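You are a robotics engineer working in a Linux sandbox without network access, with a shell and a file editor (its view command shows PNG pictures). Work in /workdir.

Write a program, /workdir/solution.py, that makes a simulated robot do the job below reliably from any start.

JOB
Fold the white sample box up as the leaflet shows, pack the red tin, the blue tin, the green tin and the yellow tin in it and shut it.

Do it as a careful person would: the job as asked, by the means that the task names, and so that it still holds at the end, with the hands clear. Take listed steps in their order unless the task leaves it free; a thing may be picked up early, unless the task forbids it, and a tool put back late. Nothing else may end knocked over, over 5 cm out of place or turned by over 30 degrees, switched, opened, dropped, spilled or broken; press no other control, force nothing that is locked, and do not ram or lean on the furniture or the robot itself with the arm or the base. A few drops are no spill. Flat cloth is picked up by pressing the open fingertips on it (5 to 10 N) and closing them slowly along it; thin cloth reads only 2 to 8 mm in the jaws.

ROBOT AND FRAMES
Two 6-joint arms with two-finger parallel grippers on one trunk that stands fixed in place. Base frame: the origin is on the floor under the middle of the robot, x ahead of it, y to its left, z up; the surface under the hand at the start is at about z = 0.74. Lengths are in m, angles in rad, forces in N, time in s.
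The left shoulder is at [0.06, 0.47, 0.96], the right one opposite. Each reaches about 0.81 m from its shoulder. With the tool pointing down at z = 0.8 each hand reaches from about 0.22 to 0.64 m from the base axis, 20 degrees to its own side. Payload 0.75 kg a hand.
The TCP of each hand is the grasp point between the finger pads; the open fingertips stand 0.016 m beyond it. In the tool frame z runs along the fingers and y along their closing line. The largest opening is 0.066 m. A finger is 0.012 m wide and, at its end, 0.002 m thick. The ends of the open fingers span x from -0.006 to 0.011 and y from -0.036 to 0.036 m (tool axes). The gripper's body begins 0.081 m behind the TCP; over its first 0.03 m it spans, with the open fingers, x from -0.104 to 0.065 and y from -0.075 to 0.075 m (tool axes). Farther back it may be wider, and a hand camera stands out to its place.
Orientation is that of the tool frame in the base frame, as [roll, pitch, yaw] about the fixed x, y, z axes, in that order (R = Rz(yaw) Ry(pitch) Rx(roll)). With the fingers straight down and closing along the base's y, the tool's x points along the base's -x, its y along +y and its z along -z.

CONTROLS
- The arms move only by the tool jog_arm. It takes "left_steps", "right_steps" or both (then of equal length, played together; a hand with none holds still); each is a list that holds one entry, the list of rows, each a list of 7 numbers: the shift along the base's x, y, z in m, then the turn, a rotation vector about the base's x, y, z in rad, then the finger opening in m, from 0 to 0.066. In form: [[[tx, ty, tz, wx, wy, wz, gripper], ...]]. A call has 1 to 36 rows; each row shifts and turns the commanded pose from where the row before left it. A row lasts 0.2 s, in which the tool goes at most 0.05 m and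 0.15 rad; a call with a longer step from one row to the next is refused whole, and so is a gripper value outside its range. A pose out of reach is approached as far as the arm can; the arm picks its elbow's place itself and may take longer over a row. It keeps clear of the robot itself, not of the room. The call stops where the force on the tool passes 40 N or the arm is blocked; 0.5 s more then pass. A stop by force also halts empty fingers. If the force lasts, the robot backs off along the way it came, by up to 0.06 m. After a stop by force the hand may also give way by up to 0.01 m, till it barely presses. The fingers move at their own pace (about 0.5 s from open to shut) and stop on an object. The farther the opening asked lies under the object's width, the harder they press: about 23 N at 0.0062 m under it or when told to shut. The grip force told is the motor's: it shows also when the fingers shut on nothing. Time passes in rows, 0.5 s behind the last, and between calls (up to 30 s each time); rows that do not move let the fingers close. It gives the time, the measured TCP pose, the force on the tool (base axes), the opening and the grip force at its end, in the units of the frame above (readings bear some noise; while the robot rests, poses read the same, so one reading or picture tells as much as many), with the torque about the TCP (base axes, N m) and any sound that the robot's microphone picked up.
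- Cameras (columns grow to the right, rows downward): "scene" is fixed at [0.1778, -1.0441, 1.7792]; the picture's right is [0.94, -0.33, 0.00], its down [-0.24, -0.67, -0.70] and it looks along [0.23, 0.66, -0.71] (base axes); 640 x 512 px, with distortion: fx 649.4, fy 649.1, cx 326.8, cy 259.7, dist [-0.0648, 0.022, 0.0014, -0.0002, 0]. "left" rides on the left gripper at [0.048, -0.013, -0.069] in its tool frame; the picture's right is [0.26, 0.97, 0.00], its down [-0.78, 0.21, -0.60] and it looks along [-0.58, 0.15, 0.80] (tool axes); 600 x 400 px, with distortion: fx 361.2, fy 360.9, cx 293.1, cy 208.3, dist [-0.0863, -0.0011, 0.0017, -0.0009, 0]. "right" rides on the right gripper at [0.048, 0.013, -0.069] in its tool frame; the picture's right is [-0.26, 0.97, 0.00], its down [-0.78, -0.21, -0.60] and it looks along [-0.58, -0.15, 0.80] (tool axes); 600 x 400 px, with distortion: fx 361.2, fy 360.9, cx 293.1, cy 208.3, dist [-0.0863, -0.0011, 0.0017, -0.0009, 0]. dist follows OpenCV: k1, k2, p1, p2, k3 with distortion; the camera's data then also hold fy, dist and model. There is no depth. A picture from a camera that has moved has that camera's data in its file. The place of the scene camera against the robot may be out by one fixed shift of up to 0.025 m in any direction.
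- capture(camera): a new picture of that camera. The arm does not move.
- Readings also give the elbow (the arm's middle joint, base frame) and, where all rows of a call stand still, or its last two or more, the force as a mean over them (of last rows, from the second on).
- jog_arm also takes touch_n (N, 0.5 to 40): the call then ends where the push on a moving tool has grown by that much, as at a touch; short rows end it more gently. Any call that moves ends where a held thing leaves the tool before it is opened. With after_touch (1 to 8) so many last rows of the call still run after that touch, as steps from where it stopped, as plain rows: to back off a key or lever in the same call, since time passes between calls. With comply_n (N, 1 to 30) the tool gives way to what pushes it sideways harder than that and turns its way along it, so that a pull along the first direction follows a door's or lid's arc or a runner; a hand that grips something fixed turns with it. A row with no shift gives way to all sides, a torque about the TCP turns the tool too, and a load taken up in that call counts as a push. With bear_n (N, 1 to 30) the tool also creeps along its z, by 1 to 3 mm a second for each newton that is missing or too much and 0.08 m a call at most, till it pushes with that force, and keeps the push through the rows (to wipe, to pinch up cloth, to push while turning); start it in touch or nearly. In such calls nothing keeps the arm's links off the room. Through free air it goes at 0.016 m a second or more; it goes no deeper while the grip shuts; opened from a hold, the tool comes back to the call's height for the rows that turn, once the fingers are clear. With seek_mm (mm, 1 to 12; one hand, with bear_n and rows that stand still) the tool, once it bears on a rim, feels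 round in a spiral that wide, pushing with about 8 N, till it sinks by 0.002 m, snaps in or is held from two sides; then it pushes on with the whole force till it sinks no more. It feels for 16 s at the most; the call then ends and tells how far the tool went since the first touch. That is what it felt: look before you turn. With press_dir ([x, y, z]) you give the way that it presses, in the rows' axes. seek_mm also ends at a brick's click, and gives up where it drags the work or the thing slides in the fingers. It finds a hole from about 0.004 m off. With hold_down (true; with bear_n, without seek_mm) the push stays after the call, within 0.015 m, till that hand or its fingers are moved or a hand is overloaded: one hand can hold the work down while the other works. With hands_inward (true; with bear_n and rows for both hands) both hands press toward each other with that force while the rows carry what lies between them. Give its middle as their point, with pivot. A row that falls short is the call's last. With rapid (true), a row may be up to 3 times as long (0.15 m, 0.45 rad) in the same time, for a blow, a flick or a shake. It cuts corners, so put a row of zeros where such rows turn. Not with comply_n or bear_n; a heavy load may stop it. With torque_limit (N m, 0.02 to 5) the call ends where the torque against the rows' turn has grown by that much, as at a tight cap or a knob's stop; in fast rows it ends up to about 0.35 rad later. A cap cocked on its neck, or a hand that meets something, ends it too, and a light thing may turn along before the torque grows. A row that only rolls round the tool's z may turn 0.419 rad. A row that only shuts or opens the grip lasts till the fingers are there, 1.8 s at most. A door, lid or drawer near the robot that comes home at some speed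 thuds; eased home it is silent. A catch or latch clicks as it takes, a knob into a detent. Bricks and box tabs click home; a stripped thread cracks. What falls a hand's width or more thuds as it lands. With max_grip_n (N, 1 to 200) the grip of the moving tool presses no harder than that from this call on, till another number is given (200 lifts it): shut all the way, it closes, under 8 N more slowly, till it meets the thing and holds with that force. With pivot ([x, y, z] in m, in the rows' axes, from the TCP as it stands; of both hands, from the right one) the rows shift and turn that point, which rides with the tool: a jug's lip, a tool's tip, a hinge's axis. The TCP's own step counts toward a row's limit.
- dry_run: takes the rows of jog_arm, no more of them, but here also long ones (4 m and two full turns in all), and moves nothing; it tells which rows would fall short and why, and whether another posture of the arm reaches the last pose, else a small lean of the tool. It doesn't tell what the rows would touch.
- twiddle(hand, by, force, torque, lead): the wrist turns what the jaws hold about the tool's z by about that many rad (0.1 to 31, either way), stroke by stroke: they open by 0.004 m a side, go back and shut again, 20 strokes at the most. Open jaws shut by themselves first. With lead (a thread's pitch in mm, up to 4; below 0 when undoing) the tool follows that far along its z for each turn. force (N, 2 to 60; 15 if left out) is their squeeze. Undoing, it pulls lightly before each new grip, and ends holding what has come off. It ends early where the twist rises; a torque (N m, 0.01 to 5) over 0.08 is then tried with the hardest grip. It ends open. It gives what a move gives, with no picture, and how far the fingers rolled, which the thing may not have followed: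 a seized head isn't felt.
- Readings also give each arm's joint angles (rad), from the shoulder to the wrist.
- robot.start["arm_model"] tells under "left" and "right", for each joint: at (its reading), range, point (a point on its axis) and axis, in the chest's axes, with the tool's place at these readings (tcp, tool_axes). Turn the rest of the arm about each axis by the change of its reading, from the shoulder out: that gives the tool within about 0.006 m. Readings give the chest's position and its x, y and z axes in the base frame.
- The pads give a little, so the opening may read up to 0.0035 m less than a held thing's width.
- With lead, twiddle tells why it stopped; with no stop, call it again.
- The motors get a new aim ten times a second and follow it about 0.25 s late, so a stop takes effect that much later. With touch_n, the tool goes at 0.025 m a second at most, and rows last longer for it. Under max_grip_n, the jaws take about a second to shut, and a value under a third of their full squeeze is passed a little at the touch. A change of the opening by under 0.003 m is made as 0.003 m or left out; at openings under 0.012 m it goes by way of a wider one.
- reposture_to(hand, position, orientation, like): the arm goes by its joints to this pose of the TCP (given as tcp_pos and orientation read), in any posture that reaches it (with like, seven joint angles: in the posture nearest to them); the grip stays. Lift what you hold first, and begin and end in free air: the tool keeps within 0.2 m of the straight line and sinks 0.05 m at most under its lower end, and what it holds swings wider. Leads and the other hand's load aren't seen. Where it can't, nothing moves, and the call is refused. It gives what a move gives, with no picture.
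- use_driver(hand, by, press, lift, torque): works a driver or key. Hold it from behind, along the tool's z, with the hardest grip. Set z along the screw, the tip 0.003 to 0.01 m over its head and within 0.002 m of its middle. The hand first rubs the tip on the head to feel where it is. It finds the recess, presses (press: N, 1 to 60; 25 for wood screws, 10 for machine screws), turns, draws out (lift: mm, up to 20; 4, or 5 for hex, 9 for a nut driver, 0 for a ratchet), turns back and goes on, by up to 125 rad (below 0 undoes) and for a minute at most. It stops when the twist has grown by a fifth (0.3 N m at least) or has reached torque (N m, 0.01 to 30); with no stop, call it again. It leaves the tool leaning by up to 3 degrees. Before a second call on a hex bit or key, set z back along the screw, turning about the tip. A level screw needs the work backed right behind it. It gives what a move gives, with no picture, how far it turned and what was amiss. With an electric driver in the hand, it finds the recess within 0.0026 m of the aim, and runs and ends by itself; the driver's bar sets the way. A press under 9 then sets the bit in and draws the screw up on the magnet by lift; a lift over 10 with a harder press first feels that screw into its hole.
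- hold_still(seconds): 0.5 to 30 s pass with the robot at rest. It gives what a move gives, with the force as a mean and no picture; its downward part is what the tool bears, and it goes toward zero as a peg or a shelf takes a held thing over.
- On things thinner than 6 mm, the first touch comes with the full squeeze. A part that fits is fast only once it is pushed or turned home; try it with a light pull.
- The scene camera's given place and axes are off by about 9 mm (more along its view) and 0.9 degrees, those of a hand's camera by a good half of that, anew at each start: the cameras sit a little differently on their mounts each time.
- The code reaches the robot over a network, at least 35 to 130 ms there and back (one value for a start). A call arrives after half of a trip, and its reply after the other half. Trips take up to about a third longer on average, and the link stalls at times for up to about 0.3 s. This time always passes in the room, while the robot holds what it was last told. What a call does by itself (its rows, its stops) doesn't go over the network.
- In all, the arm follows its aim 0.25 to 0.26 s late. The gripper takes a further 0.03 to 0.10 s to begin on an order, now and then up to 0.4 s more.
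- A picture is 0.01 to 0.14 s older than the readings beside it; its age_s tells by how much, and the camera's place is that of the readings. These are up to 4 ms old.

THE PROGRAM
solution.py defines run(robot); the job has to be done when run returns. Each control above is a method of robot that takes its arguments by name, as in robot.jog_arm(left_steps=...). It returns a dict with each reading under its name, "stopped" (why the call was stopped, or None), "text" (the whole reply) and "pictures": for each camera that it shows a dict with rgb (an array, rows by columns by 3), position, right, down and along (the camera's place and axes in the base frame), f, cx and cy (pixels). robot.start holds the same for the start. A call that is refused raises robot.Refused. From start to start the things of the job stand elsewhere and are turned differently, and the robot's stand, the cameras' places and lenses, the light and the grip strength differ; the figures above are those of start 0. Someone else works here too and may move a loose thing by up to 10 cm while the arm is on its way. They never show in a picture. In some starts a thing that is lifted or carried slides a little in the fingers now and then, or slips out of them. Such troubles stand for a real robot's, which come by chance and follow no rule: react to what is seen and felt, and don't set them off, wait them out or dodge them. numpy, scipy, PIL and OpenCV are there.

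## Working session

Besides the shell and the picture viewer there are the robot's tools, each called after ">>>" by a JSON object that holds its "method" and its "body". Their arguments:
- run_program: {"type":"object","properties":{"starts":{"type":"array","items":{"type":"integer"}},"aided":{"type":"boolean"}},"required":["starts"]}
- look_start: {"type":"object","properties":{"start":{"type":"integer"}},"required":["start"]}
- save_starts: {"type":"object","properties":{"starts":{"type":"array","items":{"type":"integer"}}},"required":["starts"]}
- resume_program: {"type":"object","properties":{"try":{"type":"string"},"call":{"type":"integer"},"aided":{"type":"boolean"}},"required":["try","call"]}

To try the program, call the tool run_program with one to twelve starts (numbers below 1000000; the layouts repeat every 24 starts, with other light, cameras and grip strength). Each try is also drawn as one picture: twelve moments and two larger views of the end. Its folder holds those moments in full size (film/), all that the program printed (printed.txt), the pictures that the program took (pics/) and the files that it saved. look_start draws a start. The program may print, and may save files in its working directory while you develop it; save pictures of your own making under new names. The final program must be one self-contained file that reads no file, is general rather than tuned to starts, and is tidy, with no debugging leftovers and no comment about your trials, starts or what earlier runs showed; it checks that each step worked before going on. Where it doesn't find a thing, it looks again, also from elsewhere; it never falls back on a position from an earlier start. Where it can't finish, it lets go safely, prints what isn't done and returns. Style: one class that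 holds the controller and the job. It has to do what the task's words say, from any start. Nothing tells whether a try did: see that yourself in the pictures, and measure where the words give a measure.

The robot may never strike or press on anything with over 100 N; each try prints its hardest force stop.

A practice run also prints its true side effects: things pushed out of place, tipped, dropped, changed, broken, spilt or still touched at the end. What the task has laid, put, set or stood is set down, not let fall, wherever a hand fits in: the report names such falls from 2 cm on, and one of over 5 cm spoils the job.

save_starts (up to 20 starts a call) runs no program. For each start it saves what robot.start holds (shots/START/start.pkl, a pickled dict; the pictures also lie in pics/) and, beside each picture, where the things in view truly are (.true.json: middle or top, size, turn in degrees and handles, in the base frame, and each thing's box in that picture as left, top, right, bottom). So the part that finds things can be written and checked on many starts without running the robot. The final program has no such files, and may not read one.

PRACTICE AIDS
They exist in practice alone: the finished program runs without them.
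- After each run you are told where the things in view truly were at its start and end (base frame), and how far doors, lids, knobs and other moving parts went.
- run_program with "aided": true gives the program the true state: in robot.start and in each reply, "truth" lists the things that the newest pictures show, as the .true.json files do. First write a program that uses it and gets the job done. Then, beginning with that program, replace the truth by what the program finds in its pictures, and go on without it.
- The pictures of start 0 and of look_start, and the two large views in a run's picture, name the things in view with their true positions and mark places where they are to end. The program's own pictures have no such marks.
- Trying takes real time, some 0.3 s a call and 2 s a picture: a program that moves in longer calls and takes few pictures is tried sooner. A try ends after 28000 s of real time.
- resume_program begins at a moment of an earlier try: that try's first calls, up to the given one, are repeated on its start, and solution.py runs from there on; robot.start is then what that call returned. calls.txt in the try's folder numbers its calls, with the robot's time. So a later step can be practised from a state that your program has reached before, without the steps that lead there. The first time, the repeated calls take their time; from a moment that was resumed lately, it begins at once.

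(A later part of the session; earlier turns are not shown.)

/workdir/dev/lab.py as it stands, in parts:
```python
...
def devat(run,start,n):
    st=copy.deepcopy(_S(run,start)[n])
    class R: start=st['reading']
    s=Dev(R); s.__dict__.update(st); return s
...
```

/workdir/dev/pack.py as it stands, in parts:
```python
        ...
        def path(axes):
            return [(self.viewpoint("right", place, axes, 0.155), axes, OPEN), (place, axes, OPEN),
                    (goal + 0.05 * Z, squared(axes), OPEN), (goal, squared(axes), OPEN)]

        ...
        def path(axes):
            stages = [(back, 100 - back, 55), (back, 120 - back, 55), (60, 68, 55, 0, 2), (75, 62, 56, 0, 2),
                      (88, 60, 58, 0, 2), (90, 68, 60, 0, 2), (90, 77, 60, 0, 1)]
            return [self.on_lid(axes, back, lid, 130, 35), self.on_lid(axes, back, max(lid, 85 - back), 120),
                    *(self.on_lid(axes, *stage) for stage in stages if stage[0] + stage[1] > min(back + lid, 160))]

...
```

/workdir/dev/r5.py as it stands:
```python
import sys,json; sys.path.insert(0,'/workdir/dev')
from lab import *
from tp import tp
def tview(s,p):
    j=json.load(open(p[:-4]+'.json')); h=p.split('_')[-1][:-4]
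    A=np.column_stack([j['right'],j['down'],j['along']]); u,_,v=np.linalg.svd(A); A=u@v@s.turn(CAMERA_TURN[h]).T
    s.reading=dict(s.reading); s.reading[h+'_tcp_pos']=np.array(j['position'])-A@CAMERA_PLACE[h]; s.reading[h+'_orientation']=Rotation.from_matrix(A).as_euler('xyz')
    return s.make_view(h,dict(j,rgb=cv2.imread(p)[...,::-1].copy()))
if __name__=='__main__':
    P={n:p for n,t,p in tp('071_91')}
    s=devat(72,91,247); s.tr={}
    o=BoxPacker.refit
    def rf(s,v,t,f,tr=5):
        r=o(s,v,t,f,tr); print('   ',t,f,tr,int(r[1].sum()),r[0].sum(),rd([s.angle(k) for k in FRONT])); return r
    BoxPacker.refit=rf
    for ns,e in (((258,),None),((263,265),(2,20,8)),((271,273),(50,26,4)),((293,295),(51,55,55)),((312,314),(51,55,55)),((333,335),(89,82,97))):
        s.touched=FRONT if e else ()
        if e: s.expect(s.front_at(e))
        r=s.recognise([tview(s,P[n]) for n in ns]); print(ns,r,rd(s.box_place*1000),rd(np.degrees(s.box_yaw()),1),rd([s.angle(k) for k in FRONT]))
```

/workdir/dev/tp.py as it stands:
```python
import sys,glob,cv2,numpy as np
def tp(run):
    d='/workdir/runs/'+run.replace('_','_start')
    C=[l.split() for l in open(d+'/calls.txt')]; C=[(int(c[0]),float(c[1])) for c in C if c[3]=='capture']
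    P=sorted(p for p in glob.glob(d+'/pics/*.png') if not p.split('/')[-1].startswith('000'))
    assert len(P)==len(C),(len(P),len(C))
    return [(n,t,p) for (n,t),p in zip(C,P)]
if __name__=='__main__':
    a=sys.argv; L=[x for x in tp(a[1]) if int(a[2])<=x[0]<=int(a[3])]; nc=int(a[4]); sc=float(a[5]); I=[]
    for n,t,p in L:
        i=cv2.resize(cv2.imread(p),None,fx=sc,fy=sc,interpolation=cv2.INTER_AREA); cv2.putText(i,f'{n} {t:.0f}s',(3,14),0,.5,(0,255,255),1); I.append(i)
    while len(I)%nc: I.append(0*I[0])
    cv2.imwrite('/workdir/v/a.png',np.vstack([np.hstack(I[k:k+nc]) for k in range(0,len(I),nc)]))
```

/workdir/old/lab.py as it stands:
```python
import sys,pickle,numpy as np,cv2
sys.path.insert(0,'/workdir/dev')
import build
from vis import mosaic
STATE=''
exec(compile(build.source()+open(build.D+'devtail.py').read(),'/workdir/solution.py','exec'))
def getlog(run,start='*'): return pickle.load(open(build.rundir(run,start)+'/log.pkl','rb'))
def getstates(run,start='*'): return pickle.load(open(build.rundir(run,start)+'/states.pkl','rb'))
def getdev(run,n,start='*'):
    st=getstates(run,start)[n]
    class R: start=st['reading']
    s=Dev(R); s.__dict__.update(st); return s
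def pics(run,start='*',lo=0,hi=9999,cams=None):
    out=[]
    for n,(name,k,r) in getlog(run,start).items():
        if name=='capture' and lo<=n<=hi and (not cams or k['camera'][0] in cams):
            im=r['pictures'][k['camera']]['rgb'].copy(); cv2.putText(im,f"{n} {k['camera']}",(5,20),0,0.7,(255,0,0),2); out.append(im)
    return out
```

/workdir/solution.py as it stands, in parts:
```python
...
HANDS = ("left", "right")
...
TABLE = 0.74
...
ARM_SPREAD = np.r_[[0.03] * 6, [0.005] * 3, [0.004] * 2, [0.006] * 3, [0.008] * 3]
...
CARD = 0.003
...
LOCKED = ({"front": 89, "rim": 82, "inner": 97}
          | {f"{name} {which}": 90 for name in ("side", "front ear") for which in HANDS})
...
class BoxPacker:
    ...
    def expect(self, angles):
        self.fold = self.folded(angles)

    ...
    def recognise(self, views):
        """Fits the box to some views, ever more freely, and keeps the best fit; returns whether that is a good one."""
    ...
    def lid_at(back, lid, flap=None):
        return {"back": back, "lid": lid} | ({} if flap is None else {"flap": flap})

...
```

View /workdir/v/a.png

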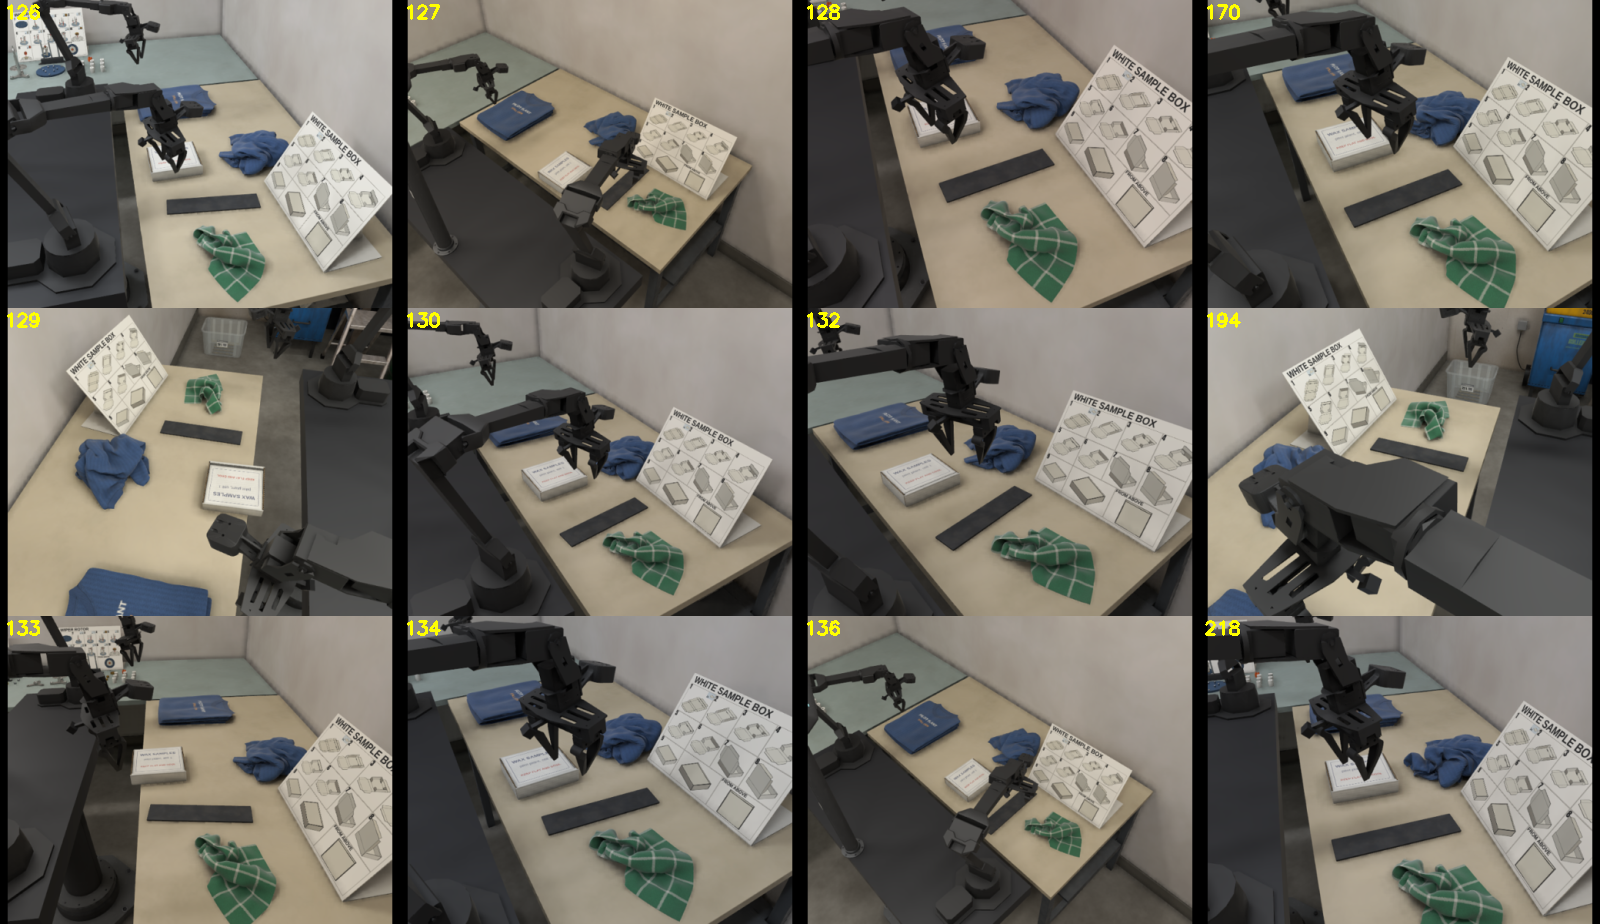

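View /workdir/v/b.png

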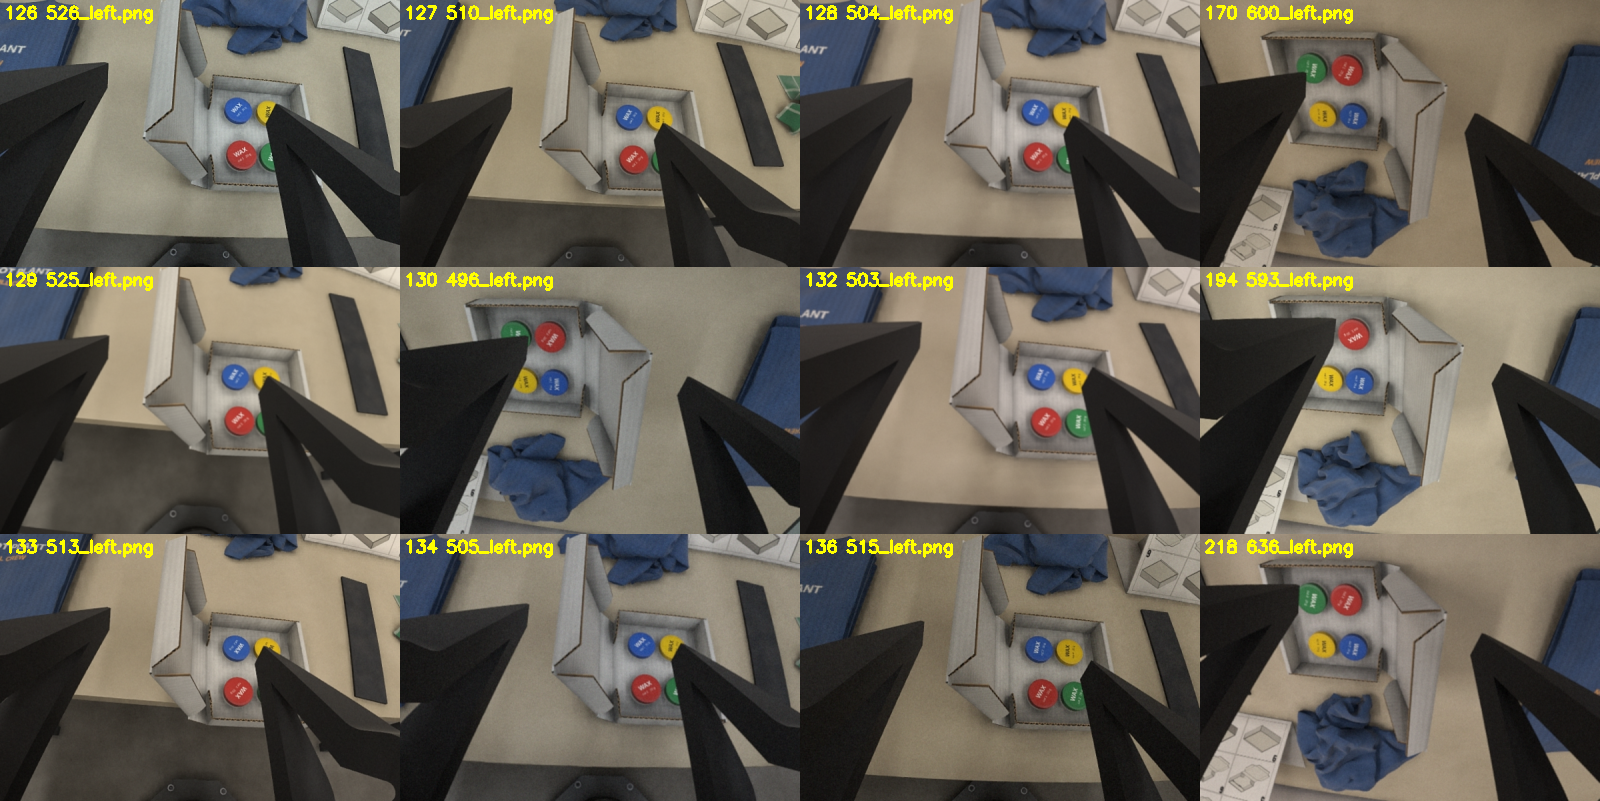

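```bash
cd /workdir; python3 - <<'E'
import cv2,numpy as np,glob,json
I=[]
for s in (129,133,127):
    I.append(cv2.imread(sorted(glob.glob(f'runs/097_start{s}/film/*'))[-1])[:,20:620])
    I.append(cv2.imread(sorted(glob.glob(f'runs/097_start{s}/pics/*.png'))[-1]))
cv2.imwrite('v/a.png',np.vstack([np.hstack(I[k:k+2]) for k in range(0,6,2)]))
E
sed -n 1872,1943p solution.py; sed -n 381,388p solution.py
```

```text
    # ------------------------------------------------------------------ shutting the lid

    def on_lid(self, axes, back, lid, height=60, off=0, push=0, down=0):
        """The pose with one fingertip on the lid, so far from its hinge, and the other one behind the back wall."""
        tilt = min(194 - back - lid, np.interp(back + lid, [80, 125], [50, 62]))
        point = self.on("lid", (0, 120.5 + height, -1.5 - off), self.lid_at(back, lid))
        return (*self.finger_at(point, self.turn(self.box_axes[:, 0] * np.radians(-tilt)) @ axes, Y),
                self.box_axes @ [0, -push, -down])

    def brace_front(self):
        """Puts the shut fingers against the front wall, so that the box cannot slide away."""
        self.perform("right", self.around(90, 35, (0, 10)),
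                     lambda axes: [(self.at(0, y, z), axes, 0) for y, z in ((-102, 60), (-102, 24), (-87, 24))], 0.008)

    def lower_lid(self):
        """Brings the lid down until its flap is just over the front wall; returns the hand's axes for on_lid."""
        back, lid = self.angle("back"), self.angle("lid")

        def path(axes):
            stages = [(back, 100 - back, 55), (back, 120 - back, 55), (60, 68, 55, 0, 2), (75, 62, 56, 0, 2),
                      (88, 60, 58, 0, 2), (90, 68, 60, 0, 2), (90, 77, 60, 0, 1)]
            return [self.on_lid(axes, back, lid, 130, 35), self.on_lid(axes, back, max(lid, 85 - back), 120),
                    *(self.on_lid(axes, *stage) for stage in stages if stage[0] + stage[1] > min(back + lid, 160))]

        axes = self.perform("left", self.around(0, 0, (0, 10)), path, 0.006, "back")
        self.expect(self.lid_at(90, 75))
        return axes

    def tuck_flap(self, lid_axes):
        """Shoves the flap's edge in over the front wall, and lets the pressed lid slip it inside."""
        axes, inward = self.tip("right", self.goal["right"])[1], self.box_axes[:, 1]

        def poses(*stages):
            return [(self.at(0, y, z), axes, 0, push * inward) for y, z, push in stages]

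        self.move("right", *poses((-100, 26, 0), (-100, 51, 0), (-85, 51, 0), (-76, 51, 2), (-69, 50, 3)),
                  step=0.004, rest=2)
        self.move("left", self.on_lid(lid_axes, 90, 80, 60, 0, 2, 3), self.on_lid(lid_axes, 90, 83, 60, 0, 2, 5),
                  rest=3)
        self.move("right", *poses((-72, 49, 0), (-76, 49, 0), (-84, 50, 0)), step=0.002)
        self.move("right", *poses((-98, 50, 0), (-98, 26, 0), (-87, 24, 0)))
        self.expect(self.lid_at(90, 85, 93))

    def press_lid(self, axes):
        self.move("left", self.on_lid(axes, 90, 87, 60, 0, 4, 4),
                  *self.dwell(self.on_lid(axes, 90, 90, 60, 0, 4, 10), 6))
        shut = self.on_lid(axes, 90, 90)
        self.move("left", shut, self.shifted(shut, 0.012 * Z + 0.004 * Y), self.shifted(shut, 0.05 * Z + 0.004 * Y))
        self.expect(self.lid_at(87, 93, 86))

    def shut_lid(self):
        for attempt in range(4):
            try:
                self.park("right")
                self.look("left")
                if self.angle("back") + self.angle("lid") > 176 and self.angle("back") > 80:
                    return
                if attempt < 3:
                    if self.angle("back") < 26:
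                        self.fold_flap()
                        self.park("right")
                    if not self.in_place(0.02):
                        self.place_box("left")
                    self.touched = ("back", "lid")
                    self.brace_front()
                    axes = self.lower_lid()
                    self.tuck_flap(axes)
                    self.press_lid(axes)
                    self.move("right", (self.at(0, -105, 26),), (self.at(0, -115, 70),), step=0.01)
            except Stopped:
                self.back_off("right")
        raise Unfinished("the lid is not shut")
    def room_gap(self, points):
        """Distance of points from the table, the cloths around the work, the robot's stand and the leaflet."""
        x, y, z = points.T
        cloths = np.maximum(np.minimum(0.32 - np.abs(y), np.maximum(0.57 - x, -0.17 - y)), z - 0.79)
        return min((z - TABLE).min(), cloths.min(), np.maximum(x - 0.178, z - 0.86).min(),
                   np.max([0.82 * (self.leaflet_foot - x + 0.7 * (z - TABLE)), y + 0.12, z - 1.01], axis=0).min())

    def free_gap(self, hand, q, grip, card):
```

View /workdir/v/a.png

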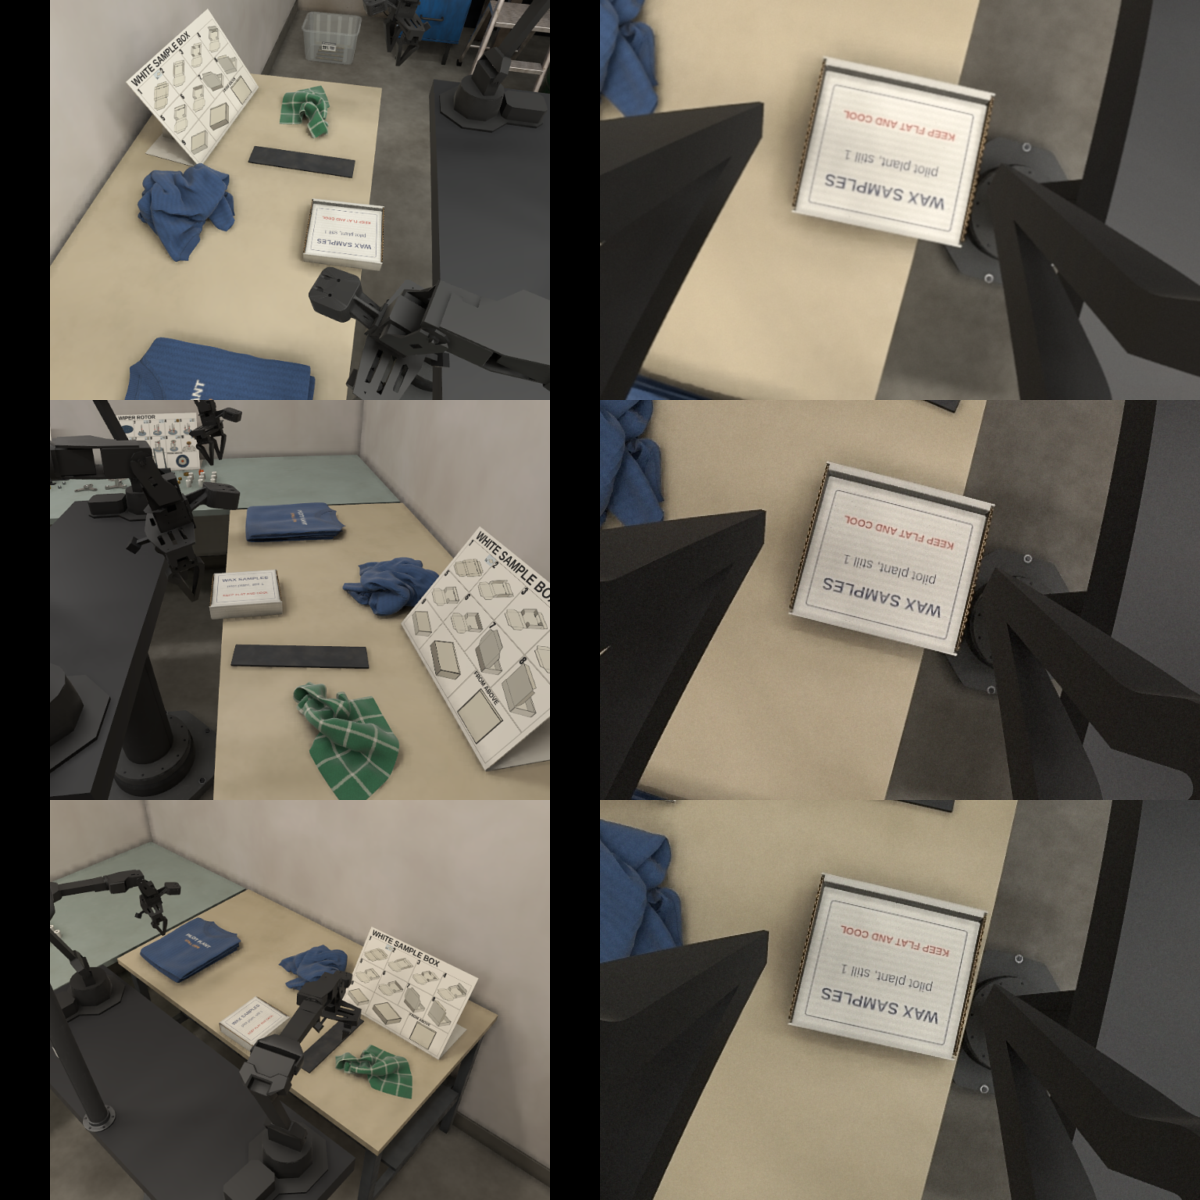

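```bash
cd /workdir; cp dev/pack.py old/pack_tidy4.py; sed -n 586,604p solution.py; sed -n 140,148p solution.py; sed -n 405,428p solution.py; sed -n 542,551p solution.py; cat > dev/r7.py <<'E'
import sys,json,glob; sys.path.insert(0,'/workdir/dev')
from r5 import *
out={}
for d in sorted(glob.glob('/workdir/runs/09[57]_start*')+glob.glob('/workdir/runs/07[89]_start*')):
    P=sorted(glob.glob(d+'/pics/*.png'),key=lambda f:int(f.split('/')[-1].split('_')[0]))
    if not P or d.endswith('146'): continue
    s=devat(94,2,213); s.tr={}; s.note=lambda *a:None
    s.calibration={h:np.zeros(len(ARM_SPREAD)) for h in HANDS}
    s.expect(LOCKED); s.expect(s.lid_at(87,94,85)); s.expect({'wing left':92,'wing right':92}); s.touched=()
    s.box_place=np.array([.398,-.003,TABLE+CARD/2]); s.box_axes=np.eye(3)
    s.reading=dict(s.reading,left_grip_width=.066,right_grip_width=.066)
    v=tview(s,P[-1]); r=s.recognise([v]); k=int(d.split('start')[-1])
    out[k]=({a:v[a] for a in v if a in('pose','f','fy','cx','cy','dist','hidden')}|{'pale':v['pale'].astype('f2'),'white':v['white'].astype('f2'),'path':P[-1]},s.box_place,s.box_axes,r)
    print(k,k%24,r,rd(s.box_place*1000),flush=True)
pickle.dump(out,open('/workdir/v/last.pkl','wb'))
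E
timeout 560 python3 dev/r7.py | tr '\n' ';'
```

```text
    @staticmethod
    def project(view, points):
        """Pixels of points in the room."""
        place, axes = view["pose"]
        local = (points - place) @ axes
        x, y = (local[..., k] / np.maximum(local[..., 2], 1e-4) for k in (0, 1))
        k1, k2, p1, p2, _ = view["dist"]
        x, y = np.clip(x, -1.3, 1.3), np.clip(y, -1.0, 1.0)
        r2 = x * x + y * y
        gain = 1 + k1 * r2 + k2 * r2 * r2
        return np.stack([(x * gain + 2 * p1 * x * y + p2 * (r2 + 2 * x * x)) * view["f"] + view["cx"],
                         (y * gain + 2 * p2 * x * y + p1 * (r2 + 2 * y * y)) * view["fy"] + view["cy"]], -1)

    @staticmethod
    def pick(image, pixels, beyond=0):
        """Values of an image at an array of pixels (rows of lists of them)."""
        pixels = pixels.astype(np.float32)
        return cv2.remap(image, pixels[..., 0], pixels[..., 1], cv2.INTER_LINEAR, borderValue=beyond)
    def pointing(self, azimuth, tilt, roll=0.0):
        """Tool axes with the fingers tilted from straight down toward an azimuth (degrees)."""
        azimuth, tilt, roll = np.radians([azimuth, tilt, roll])
        return self.turn(Z * azimuth) @ self.turn(Y * (np.pi - tilt)) @ self.turn(Z * roll)

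    def tool_axes(self, along, closing):
        """Tool axes with the fingers along one way and closing as nearly as can be along another."""
        across = self.unit(np.cross(closing, along))
        return np.column_stack([across, np.cross(self.unit(along), across), self.unit(along)])
    def around(self, azimuth, tilt, spread=(40, 15)):
        """Tool axes near a wish (degrees, in the box's axes), the nearest first."""
        steps = [np.arange(-(reach // size), reach // size + 1) * size for reach, size in zip(spread, (10, 5))]
        changes = sorted(itertools.product(*steps), key=lambda change: np.hypot(change[0] / 10, change[1] / 5))
        return [self.turn(Z * self.box_yaw()) @ self.pointing(azimuth + a, tilt + t) for a, t in changes]

    def choose(self, hand, wishes, path, moving=None, enough=0.012):
        """The first of the wished tool axes, or its half turn, that leaves the hand room all along path(axes)."""
        card, best = self.card_points(moving), (0.0, None)
        for wish in wishes:
            for axes in (wish, wish * [-1, -1, 1]):
                room = np.inf
                for pose in path(axes):
                    room = min(room, self.ease(hand, *pose[:3], card))
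                    if room <= best[0]:
                        break
                else:
                    best = (room, axes)
            if best[0] > enough:
                break
        if best[1] is None:
            raise Hemmed(f"the {hand} hand has no room for its work")
        return best[1]

        return (points[..., :2] @ normals.T - (corners * normals).sum(1)).max(-1)

    def at(self, x, y, z):
        """A point given in mm from the middle of the box's floor, z from the table."""
        return self.box_place + self.box_axes @ (np.array([x, y, z]) / 1000 - Z * CARD / 2)

    def in_box(self, point):
        """A point of the room in mm from the middle of the box's floor."""
        return (point - self.box_place) @ self.box_axes * 1000

100 4 False [398, -3, 741];101 5 False [398, -3, 741];102 6 False [398, -3, 741];103 7 False [398, -3, 741];104 8 False [398, -3, 741];105 9 False [398, -3, 741];106 10 False [398, -3, 741];108 12 False [398, -3, 741];109 13 False [398, -3, 741];96 0 False [398, -3, 741];97 1 False [398, -3, 741];99 3 False [398, -3, 741];107 11 False [398, -3, 741];110 14 False [398, -3, 741];111 15 False [398, -3, 741];112 16 False [398, -3, 741];113 17 False [398, -3, 741];114 18 False [398, -3, 741];115 19 False [398, -3, 741];116 20 False [398, -3, 741];117 21 False [398, -3, 741];118 22 False [398, -3, 741];119 23 False [398, -3, 741];120 0 False [398, -3, 741];121 1 True [408, -13, 742];122 2 False [398, -3, 741];123 3 False [398, -3, 741];124 4 False [398, -3, 741];125 5 False [398, -3, 741];131 11 False [398, -3, 741];135 15 False [398, -3, 741];140 20 False [398, -3, 741];142 22 False [398, -3, 741];98 2 False [398, -3, 741];126 6 False [398, -3, 741];127 7 False [398, -3, 741];128 8 False [398, -3, 741];129 9 False [398, -3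, 741];130 10 False [398, -3, 741];132 12 False [398, -3, 741];133 13 False [398, -3, 741];134 14 False [398, -3, 741];136 16 False [398, -3, 741];170 2 False [398, -3, 741];194 2 False [398, -3, 741];218 2 False [398, -3, 741];
```

```bash
cd /workdir && cmp solution.py old/tidy4.py && echo same && wc -l solution.py && python3 -c "import ast;ast.parse(open('solution.py').read());print('parses')" && grep -n "open(\|pickle\|truth\|imwrite\|np.save\|np.load" solution.py; ls
```

```text
same
1993 solution.py
parses
dev
old
pics
runs
shots
solution.py
start0
v
```

```bash
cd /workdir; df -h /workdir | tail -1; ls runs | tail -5
```

```text
/dev/vda        252G  5.6G   76G   7% /
097_start134
097_start136
097_start170
097_start194
097_start218
```

>>> {"method": "run_program", "body": {"starts": [137,138,139,141,143,144,145,147,148,149,155,164]}}

```text
start 137: the program ran to its end; ended at 1876 s after 494 calls; force stops 1, the hardest at 40 N; side effects: none; picture: runs/098_start137/film.png
truly, at the start (base frame, m): white sample box middle [0.428, 0.016, 0.741], turned -15.0 degrees; red tin middle [0.389, -0.212, 0.754], turned -105.0 degrees; white sample box inside top [0.428, 0.017, 0.743], turned -15.0 degrees; blue tin middle [0.467, -0.217, 0.754], turned -96.0 degrees; green tin middle [0.545, -0.221, 0.754], turned -87.0 degrees; yellow tin middle [0.623, -0.226, 0.754], turned -78.0 degrees; white sample box left side middle [0.32, 0.044, 0.741], turned to 0.0 degrees (shut 90.0, open 0.0); white sample box left back ear middle [0.346, 0.141, 0.741], turned to 0.0 degrees (shut 90.0, open 0.0); white sample box back wall middle [0.454, 0.114, 0.741], turned to -0.0 degrees (shut 90.0, open 0.0); white sample box left front ear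 middle [0.294, -0.055, 0.741], turned to 0.0 degrees (shut 90.0, open 0.0); white sample box front wall middle [0.402, -0.082, 0.741], turned to -0.0 degrees (shut 90.0, open 0.0); tin carrier middle [0.506, -0.219, 0.743], turned -93.0 degrees; green cloth middle [0.51, -0.414, 0.758], its own corners [[0.488, -0.306, 0.741], [0.493, -0.423, 0.745], [0.501, -0.579, 0.741], [0.6, -0.346, 0.741]], 38% lying open; white sample box wall top middle [0.396, -0.104, 0.741], turned to -0.0 degrees (shut 90.0, open 0.0); white sample box inner wall middle [0.39, -0.126, 0.741], turned to 0.0 degrees (shut 90.0, open 0.0); white sample box left lid wing middle [0.381, 0.235, 0.741], turned to 0.0 degrees (shut 90.0, open 0.0)
truly, at the end (base frame, m): white sample box middle [0.393, 0.0, 0.741], turned -1.0 degrees; white sample box inside top [0.393, 0.002, 0.743], turned -1.0 degrees; green cloth middle [0.51, -0.414, 0.758], its own corners [[0.488, -0.306, 0.741], [0.493, -0.423, 0.745], [0.501, -0.579, 0.741], [0.6, -0.346, 0.741]], 38% lying open; folded blue t-shirt middle [0.537, 0.522, 0.769], turned -89.0 degrees; folded blue t-shirt middle [0.542, 0.527, 0.749], turned -91.0 degrees; tin carrier middle [0.506, -0.219, 0.743], turned -93.0 degrees; white sample box wall top middle [0.392, -0.078, 0.781], turned to 80.3 degrees (shut 90.0, open 0.0); white sample box back wall middle [0.393, 0.083, 0.761], turned to 86.9 degrees (shut 90.0, open 0.0); white sample box front wall middle [0.392, -0.081, 0.761], turned to 89.3 degrees (shut 90.0, open 0.0); white sample box inner wall middle [0.392, -0.074, 0.763], turned to 98.5 degrees (shut 90.0, open 0.0); white sample box lid flap middle [0.392, -0.07, 0.762], turned to 85.0 degrees (shut 90.0, open 0.0)
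truly, parts that move: white sample box left side turns from 90 (shut) to 0 (open) degrees: 0 at the start, 0 to 152.8 on the way, 90.2 at the end; white sample box left back ear turns from 90 (shut) to 0 (open) degrees: 0 at the start, -49.8 to 142.2 on the way, 89.3 at the end; white sample box back wall turns from 90 (shut) to 0 (open) degrees: -0 at the start, -0 to 90.6 on the way, 86.9 at the end; white sample box left front ear turns from 90 (shut) to 0 (open) degrees: 0 at the start, -49.9 to 141.2 on the way, 89.5 at the end; white sample box front wall turns from 90 (shut) to 0 (open) degrees: -0 at the start, -0 to 90.2 on the way, 89.3 at the end; white sample box wall top turns from 90 (shut) to 0 (open) degrees: -0 at the start, -0 to 97.9 on the way, 80.3 at the end; white sample box inner wall turns from 90 (shut) to 0 (open) degrees: 0 at the start, 0 to 110 on the way, 98.5 at the end; white sample box left lid wing turns from 90 (shut) to 0 (open) degrees: 0 at the start, 0 to 160 on the way, 91.7 at the end
The box is folded, packed and shut.

start 138: the program ran to its end; ended at 1638 s after 450 calls; force stops 0; side effects: none; picture: runs/098_start138/film.png
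truly, at the start (base frame, m): white sample box middle [0.467, 0.011, 0.741], turned 6.0 degrees; red tin middle [0.596, -0.253, 0.754], turned 88.0 degrees; white sample box inside top [0.467, 0.013, 0.743], turned 6.0 degrees; blue tin middle [0.519, -0.267, 0.754], turned 97.0 degrees; green tin middle [0.442, -0.28, 0.754], turned 106.0 degrees; yellow tin middle [0.365, -0.294, 0.754], turned 115.0 degrees; green cloth middle [0.51, -0.464, 0.758], its own corners [[0.488, -0.356, 0.741], [0.493, -0.473, 0.745], [0.501, -0.629, 0.741], [0.6, -0.395, 0.741]], 38% lying open; tin carrier middle [0.481, -0.273, 0.743], turned 100.0 degrees; white sample box left side middle [0.357, -0.001, 0.741], turned to 0.0 degrees (shut 90.0, open 0.0); white sample box left back ear middle [0.346, 0.098, 0.741], turned to 0.0 degrees (shut 90.0, open 0.0); white sample box back wall middle [0.456, 0.112, 0.741], turned to -0.0 degrees (shut 90.0, open 0.0); white sample box left front ear middle [0.369, -0.103, 0.741], turned to -0.0 degrees (shut 90.0, open 0.0); white sample box left lid wing middle [0.344, 0.198, 0.741], turned to 0.0 degrees (shut 90.0, open 0.0); white sample box front wall middle [0.479, -0.09, 0.741], turned to -0.0 degrees (shut 90.0, open 0.0); white sample box lid middle [0.446, 0.207, 0.741], turned to -0.0 degrees (shut 90.0, open 0.0); white sample box wall top middle [0.481, -0.113, 0.741], turned to -0.0 degrees (shut 90.0, open 0.0)
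truly, at the end (base frame, m): white sample box inside top [0.407, -0.009, 0.743], turned 3.0 degrees; green cloth middle [0.51, -0.464, 0.758], its own corners [[0.488, -0.356, 0.741], [0.493, -0.473, 0.745], [0.501, -0.629, 0.741], [0.6, -0.395, 0.741]], 38% lying open; folded blue t-shirt middle [0.536, 0.473, 0.769], turned -89.0 degrees; tin carrier middle [0.481, -0.273, 0.743], turned 100.0 degrees; folded blue t-shirt middle [0.542, 0.477, 0.749], turned -91.0 degrees; white sample box wall top middle [0.411, -0.089, 0.781], turned to 80.8 degrees (shut 90.0, open 0.0); white sample box front wall middle [0.411, -0.092, 0.761], turned to 89.3 degrees (shut 90.0, open 0.0); white sample box inner wall middle [0.411, -0.085, 0.762], turned to 98.1 degrees (shut 90.0, open 0.0); white sample box lid flap middle [0.411, -0.081, 0.76], turned to 84.5 degrees (shut 90.0, open 0.0); white sample box back wall middle [0.403, 0.072, 0.761], turned to 86.9 degrees (shut 90.0, open 0.0)
truly, parts that move: white sample box left side turns from 90 (shut) to 0 (open) degrees: 0 at the start, 0 to 149.5 on the way, 90.3 at the end; white sample box left back ear turns from 90 (shut) to 0 (open) degrees: 0 at the start, -41.2 to 141.8 on the way, 89.3 at the end; white sample box back wall turns from 90 (shut) to 0 (open) degrees: -0 at the start, -0 to 90.7 on the way, 86.9 at the end; white sample box left front ear turns from 90 (shut) to 0 (open) degrees: -0 at the start, -41.2 to 140.7 on the way, 89.5 at the end; white sample box left lid wing turns from 90 (shut) to 0 (open) degrees: 0 at the start, 0 to 172 on the way, 97 at the end; white sample box front wall turns from 90 (shut) to 0 (open) degrees: -0 at the start, -0 to 90.3 on the way, 89.3 at the end; white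 sample box lid turns from 90 (shut) to 0 (open) degrees: -0 at the start, -0 to 94.9 on the way, 94.9 at the end; white sample box wall top turns from 90 (shut) to 0 (open) degrees: -0 at the start, -0 to 98.2 on the way, 80.8 at the end
The box is folded, packed and shut.

start 139: the program ran to its end; ended at 1752 s after 475 calls; force stops 1, the hardest at 40 N; side effects: none; picture: runs/098_start139/film.png
truly, at the start (base frame, m): white sample box middle [0.467, 0.016, 0.741], turned -5.0 degrees; red tin middle [0.403, -0.217, 0.754], turned -105.0 degrees; white sample box inside top [0.467, 0.017, 0.743], turned -5.0 degrees; blue tin middle [0.481, -0.221, 0.754], turned -96.0 degrees; green tin middle [0.558, -0.225, 0.754], turned -87.0 degrees; yellow tin middle [0.636, -0.229, 0.754], turned -78.0 degrees; white sample box left side middle [0.357, 0.025, 0.741], turned to 0.0 degrees (shut 90.0, open 0.0); white sample box left back ear middle [0.365, 0.125, 0.741], turned to 0.0 degrees (shut 90.0, open 0.0); green cloth middle [0.51, -0.414, 0.758], its own corners [[0.488, -0.306, 0.741], [0.493, -0.423, 0.745], [0.501, -0.579, 0.741], [0.6, -0.346, 0.741]], 38% lying open; tin carrier middle [0.52, -0.223, 0.743], turned -93.0 degrees; white sample box back wall middle [0.476, 0.117, 0.741], turned to -0.0 degrees (shut 90.0, open 0.0); white sample box left front ear middle [0.348, -0.077, 0.741], turned to 0.0 degrees (shut 90.0, open 0.0); white sample box left lid wing middle [0.383, 0.223, 0.741], turned to 0.0 degrees (shut 90.0, open 0.0); white sample box inner wall middle [0.455, -0.13, 0.741], turned to 0.0 degrees (shut 90.0, open 0.0); white sample box wall top middle [0.457, -0.108, 0.741], turned to -0.0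 degrees (shut 90.0, open 0.0); white sample box lid middle [0.484, 0.212, 0.741], turned to -0.0 degrees (shut 90.0, open 0.0)
truly, at the end (base frame, m): white sample box middle [0.388, -0.004, 0.741], turned 0.0 degrees; white sample box inside top [0.388, -0.002, 0.743], turned 0.0 degrees; green cloth middle [0.51, -0.414, 0.758], its own corners [[0.488, -0.306, 0.741], [0.493, -0.423, 0.745], [0.501, -0.579, 0.741], [0.6, -0.346, 0.741]], 38% lying open; folded blue t-shirt middle [0.537, 0.522, 0.769], turned -89.0 degrees; folded blue t-shirt middle [0.542, 0.527, 0.749], turned -91.0 degrees; tin carrier middle [0.518, -0.221, 0.743], turned -92.0 degrees; white sample box wall top middle [0.388, -0.083, 0.781], turned to 79.5 degrees (shut 90.0, open 0.0); white sample box back wall middle [0.389, 0.079, 0.761], turned to 86.9 degrees (shut 90.0, open 0.0); white sample box front wall middle [0.388, -0.086, 0.761], turned to 89.3 degrees (shut 90.0, open 0.0); white sample box inner wall middle [0.388, -0.079, 0.763], turned to 99.3 degrees (shut 90.0, open 0.0); white sample box lid flap middle [0.388, -0.074, 0.761], turned to 84.8 degrees (shut 90.0, open 0.0)
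truly, parts that move: white sample box left side turns from 90 (shut) to 0 (open) degrees: 0 at the start, 0 to 148.5 on the way, 90 at the end; white sample box left back ear turns from 90 (shut) to 0 (open) degrees: 0 at the start, -40.6 to 141.4 on the way, 89.3 at the end; white sample box back wall turns from 90 (shut) to 0 (open) degrees: -0 at the start, -0 to 90.7 on the way, 86.9 at the end; white sample box left front ear turns from 90 (shut) to 0 (open) degrees: 0 at the start, -39.7 to 141.1 on the way, 89.5 at the end; white sample box left lid wing turns from 90 (shut) to 0 (open) degrees: 0 at the start, 0 to 172 on the way, 99.1 at the end; white sample box inner wall turns from 90 (shut) to 0 (open) degrees: 0 at the start, 0 to 106.3 on the way, 99.3 at the end; white sample box wall top turns from 90 (shut) to 0 (open) degrees: -0 at the start, -0 to 96.4 on the way, 79.5 at the end; white sample box lid turns from 90 (shut) to 0 (open) degrees: -0 at the start, -0 to 94.6 on the way, 94.6 at the end
The box is folded, packed and shut.

start 141: the program ran to its end; ended at 1781 s after 478 calls; force stops 0; side effects: none; picture: runs/098_start141/film.png
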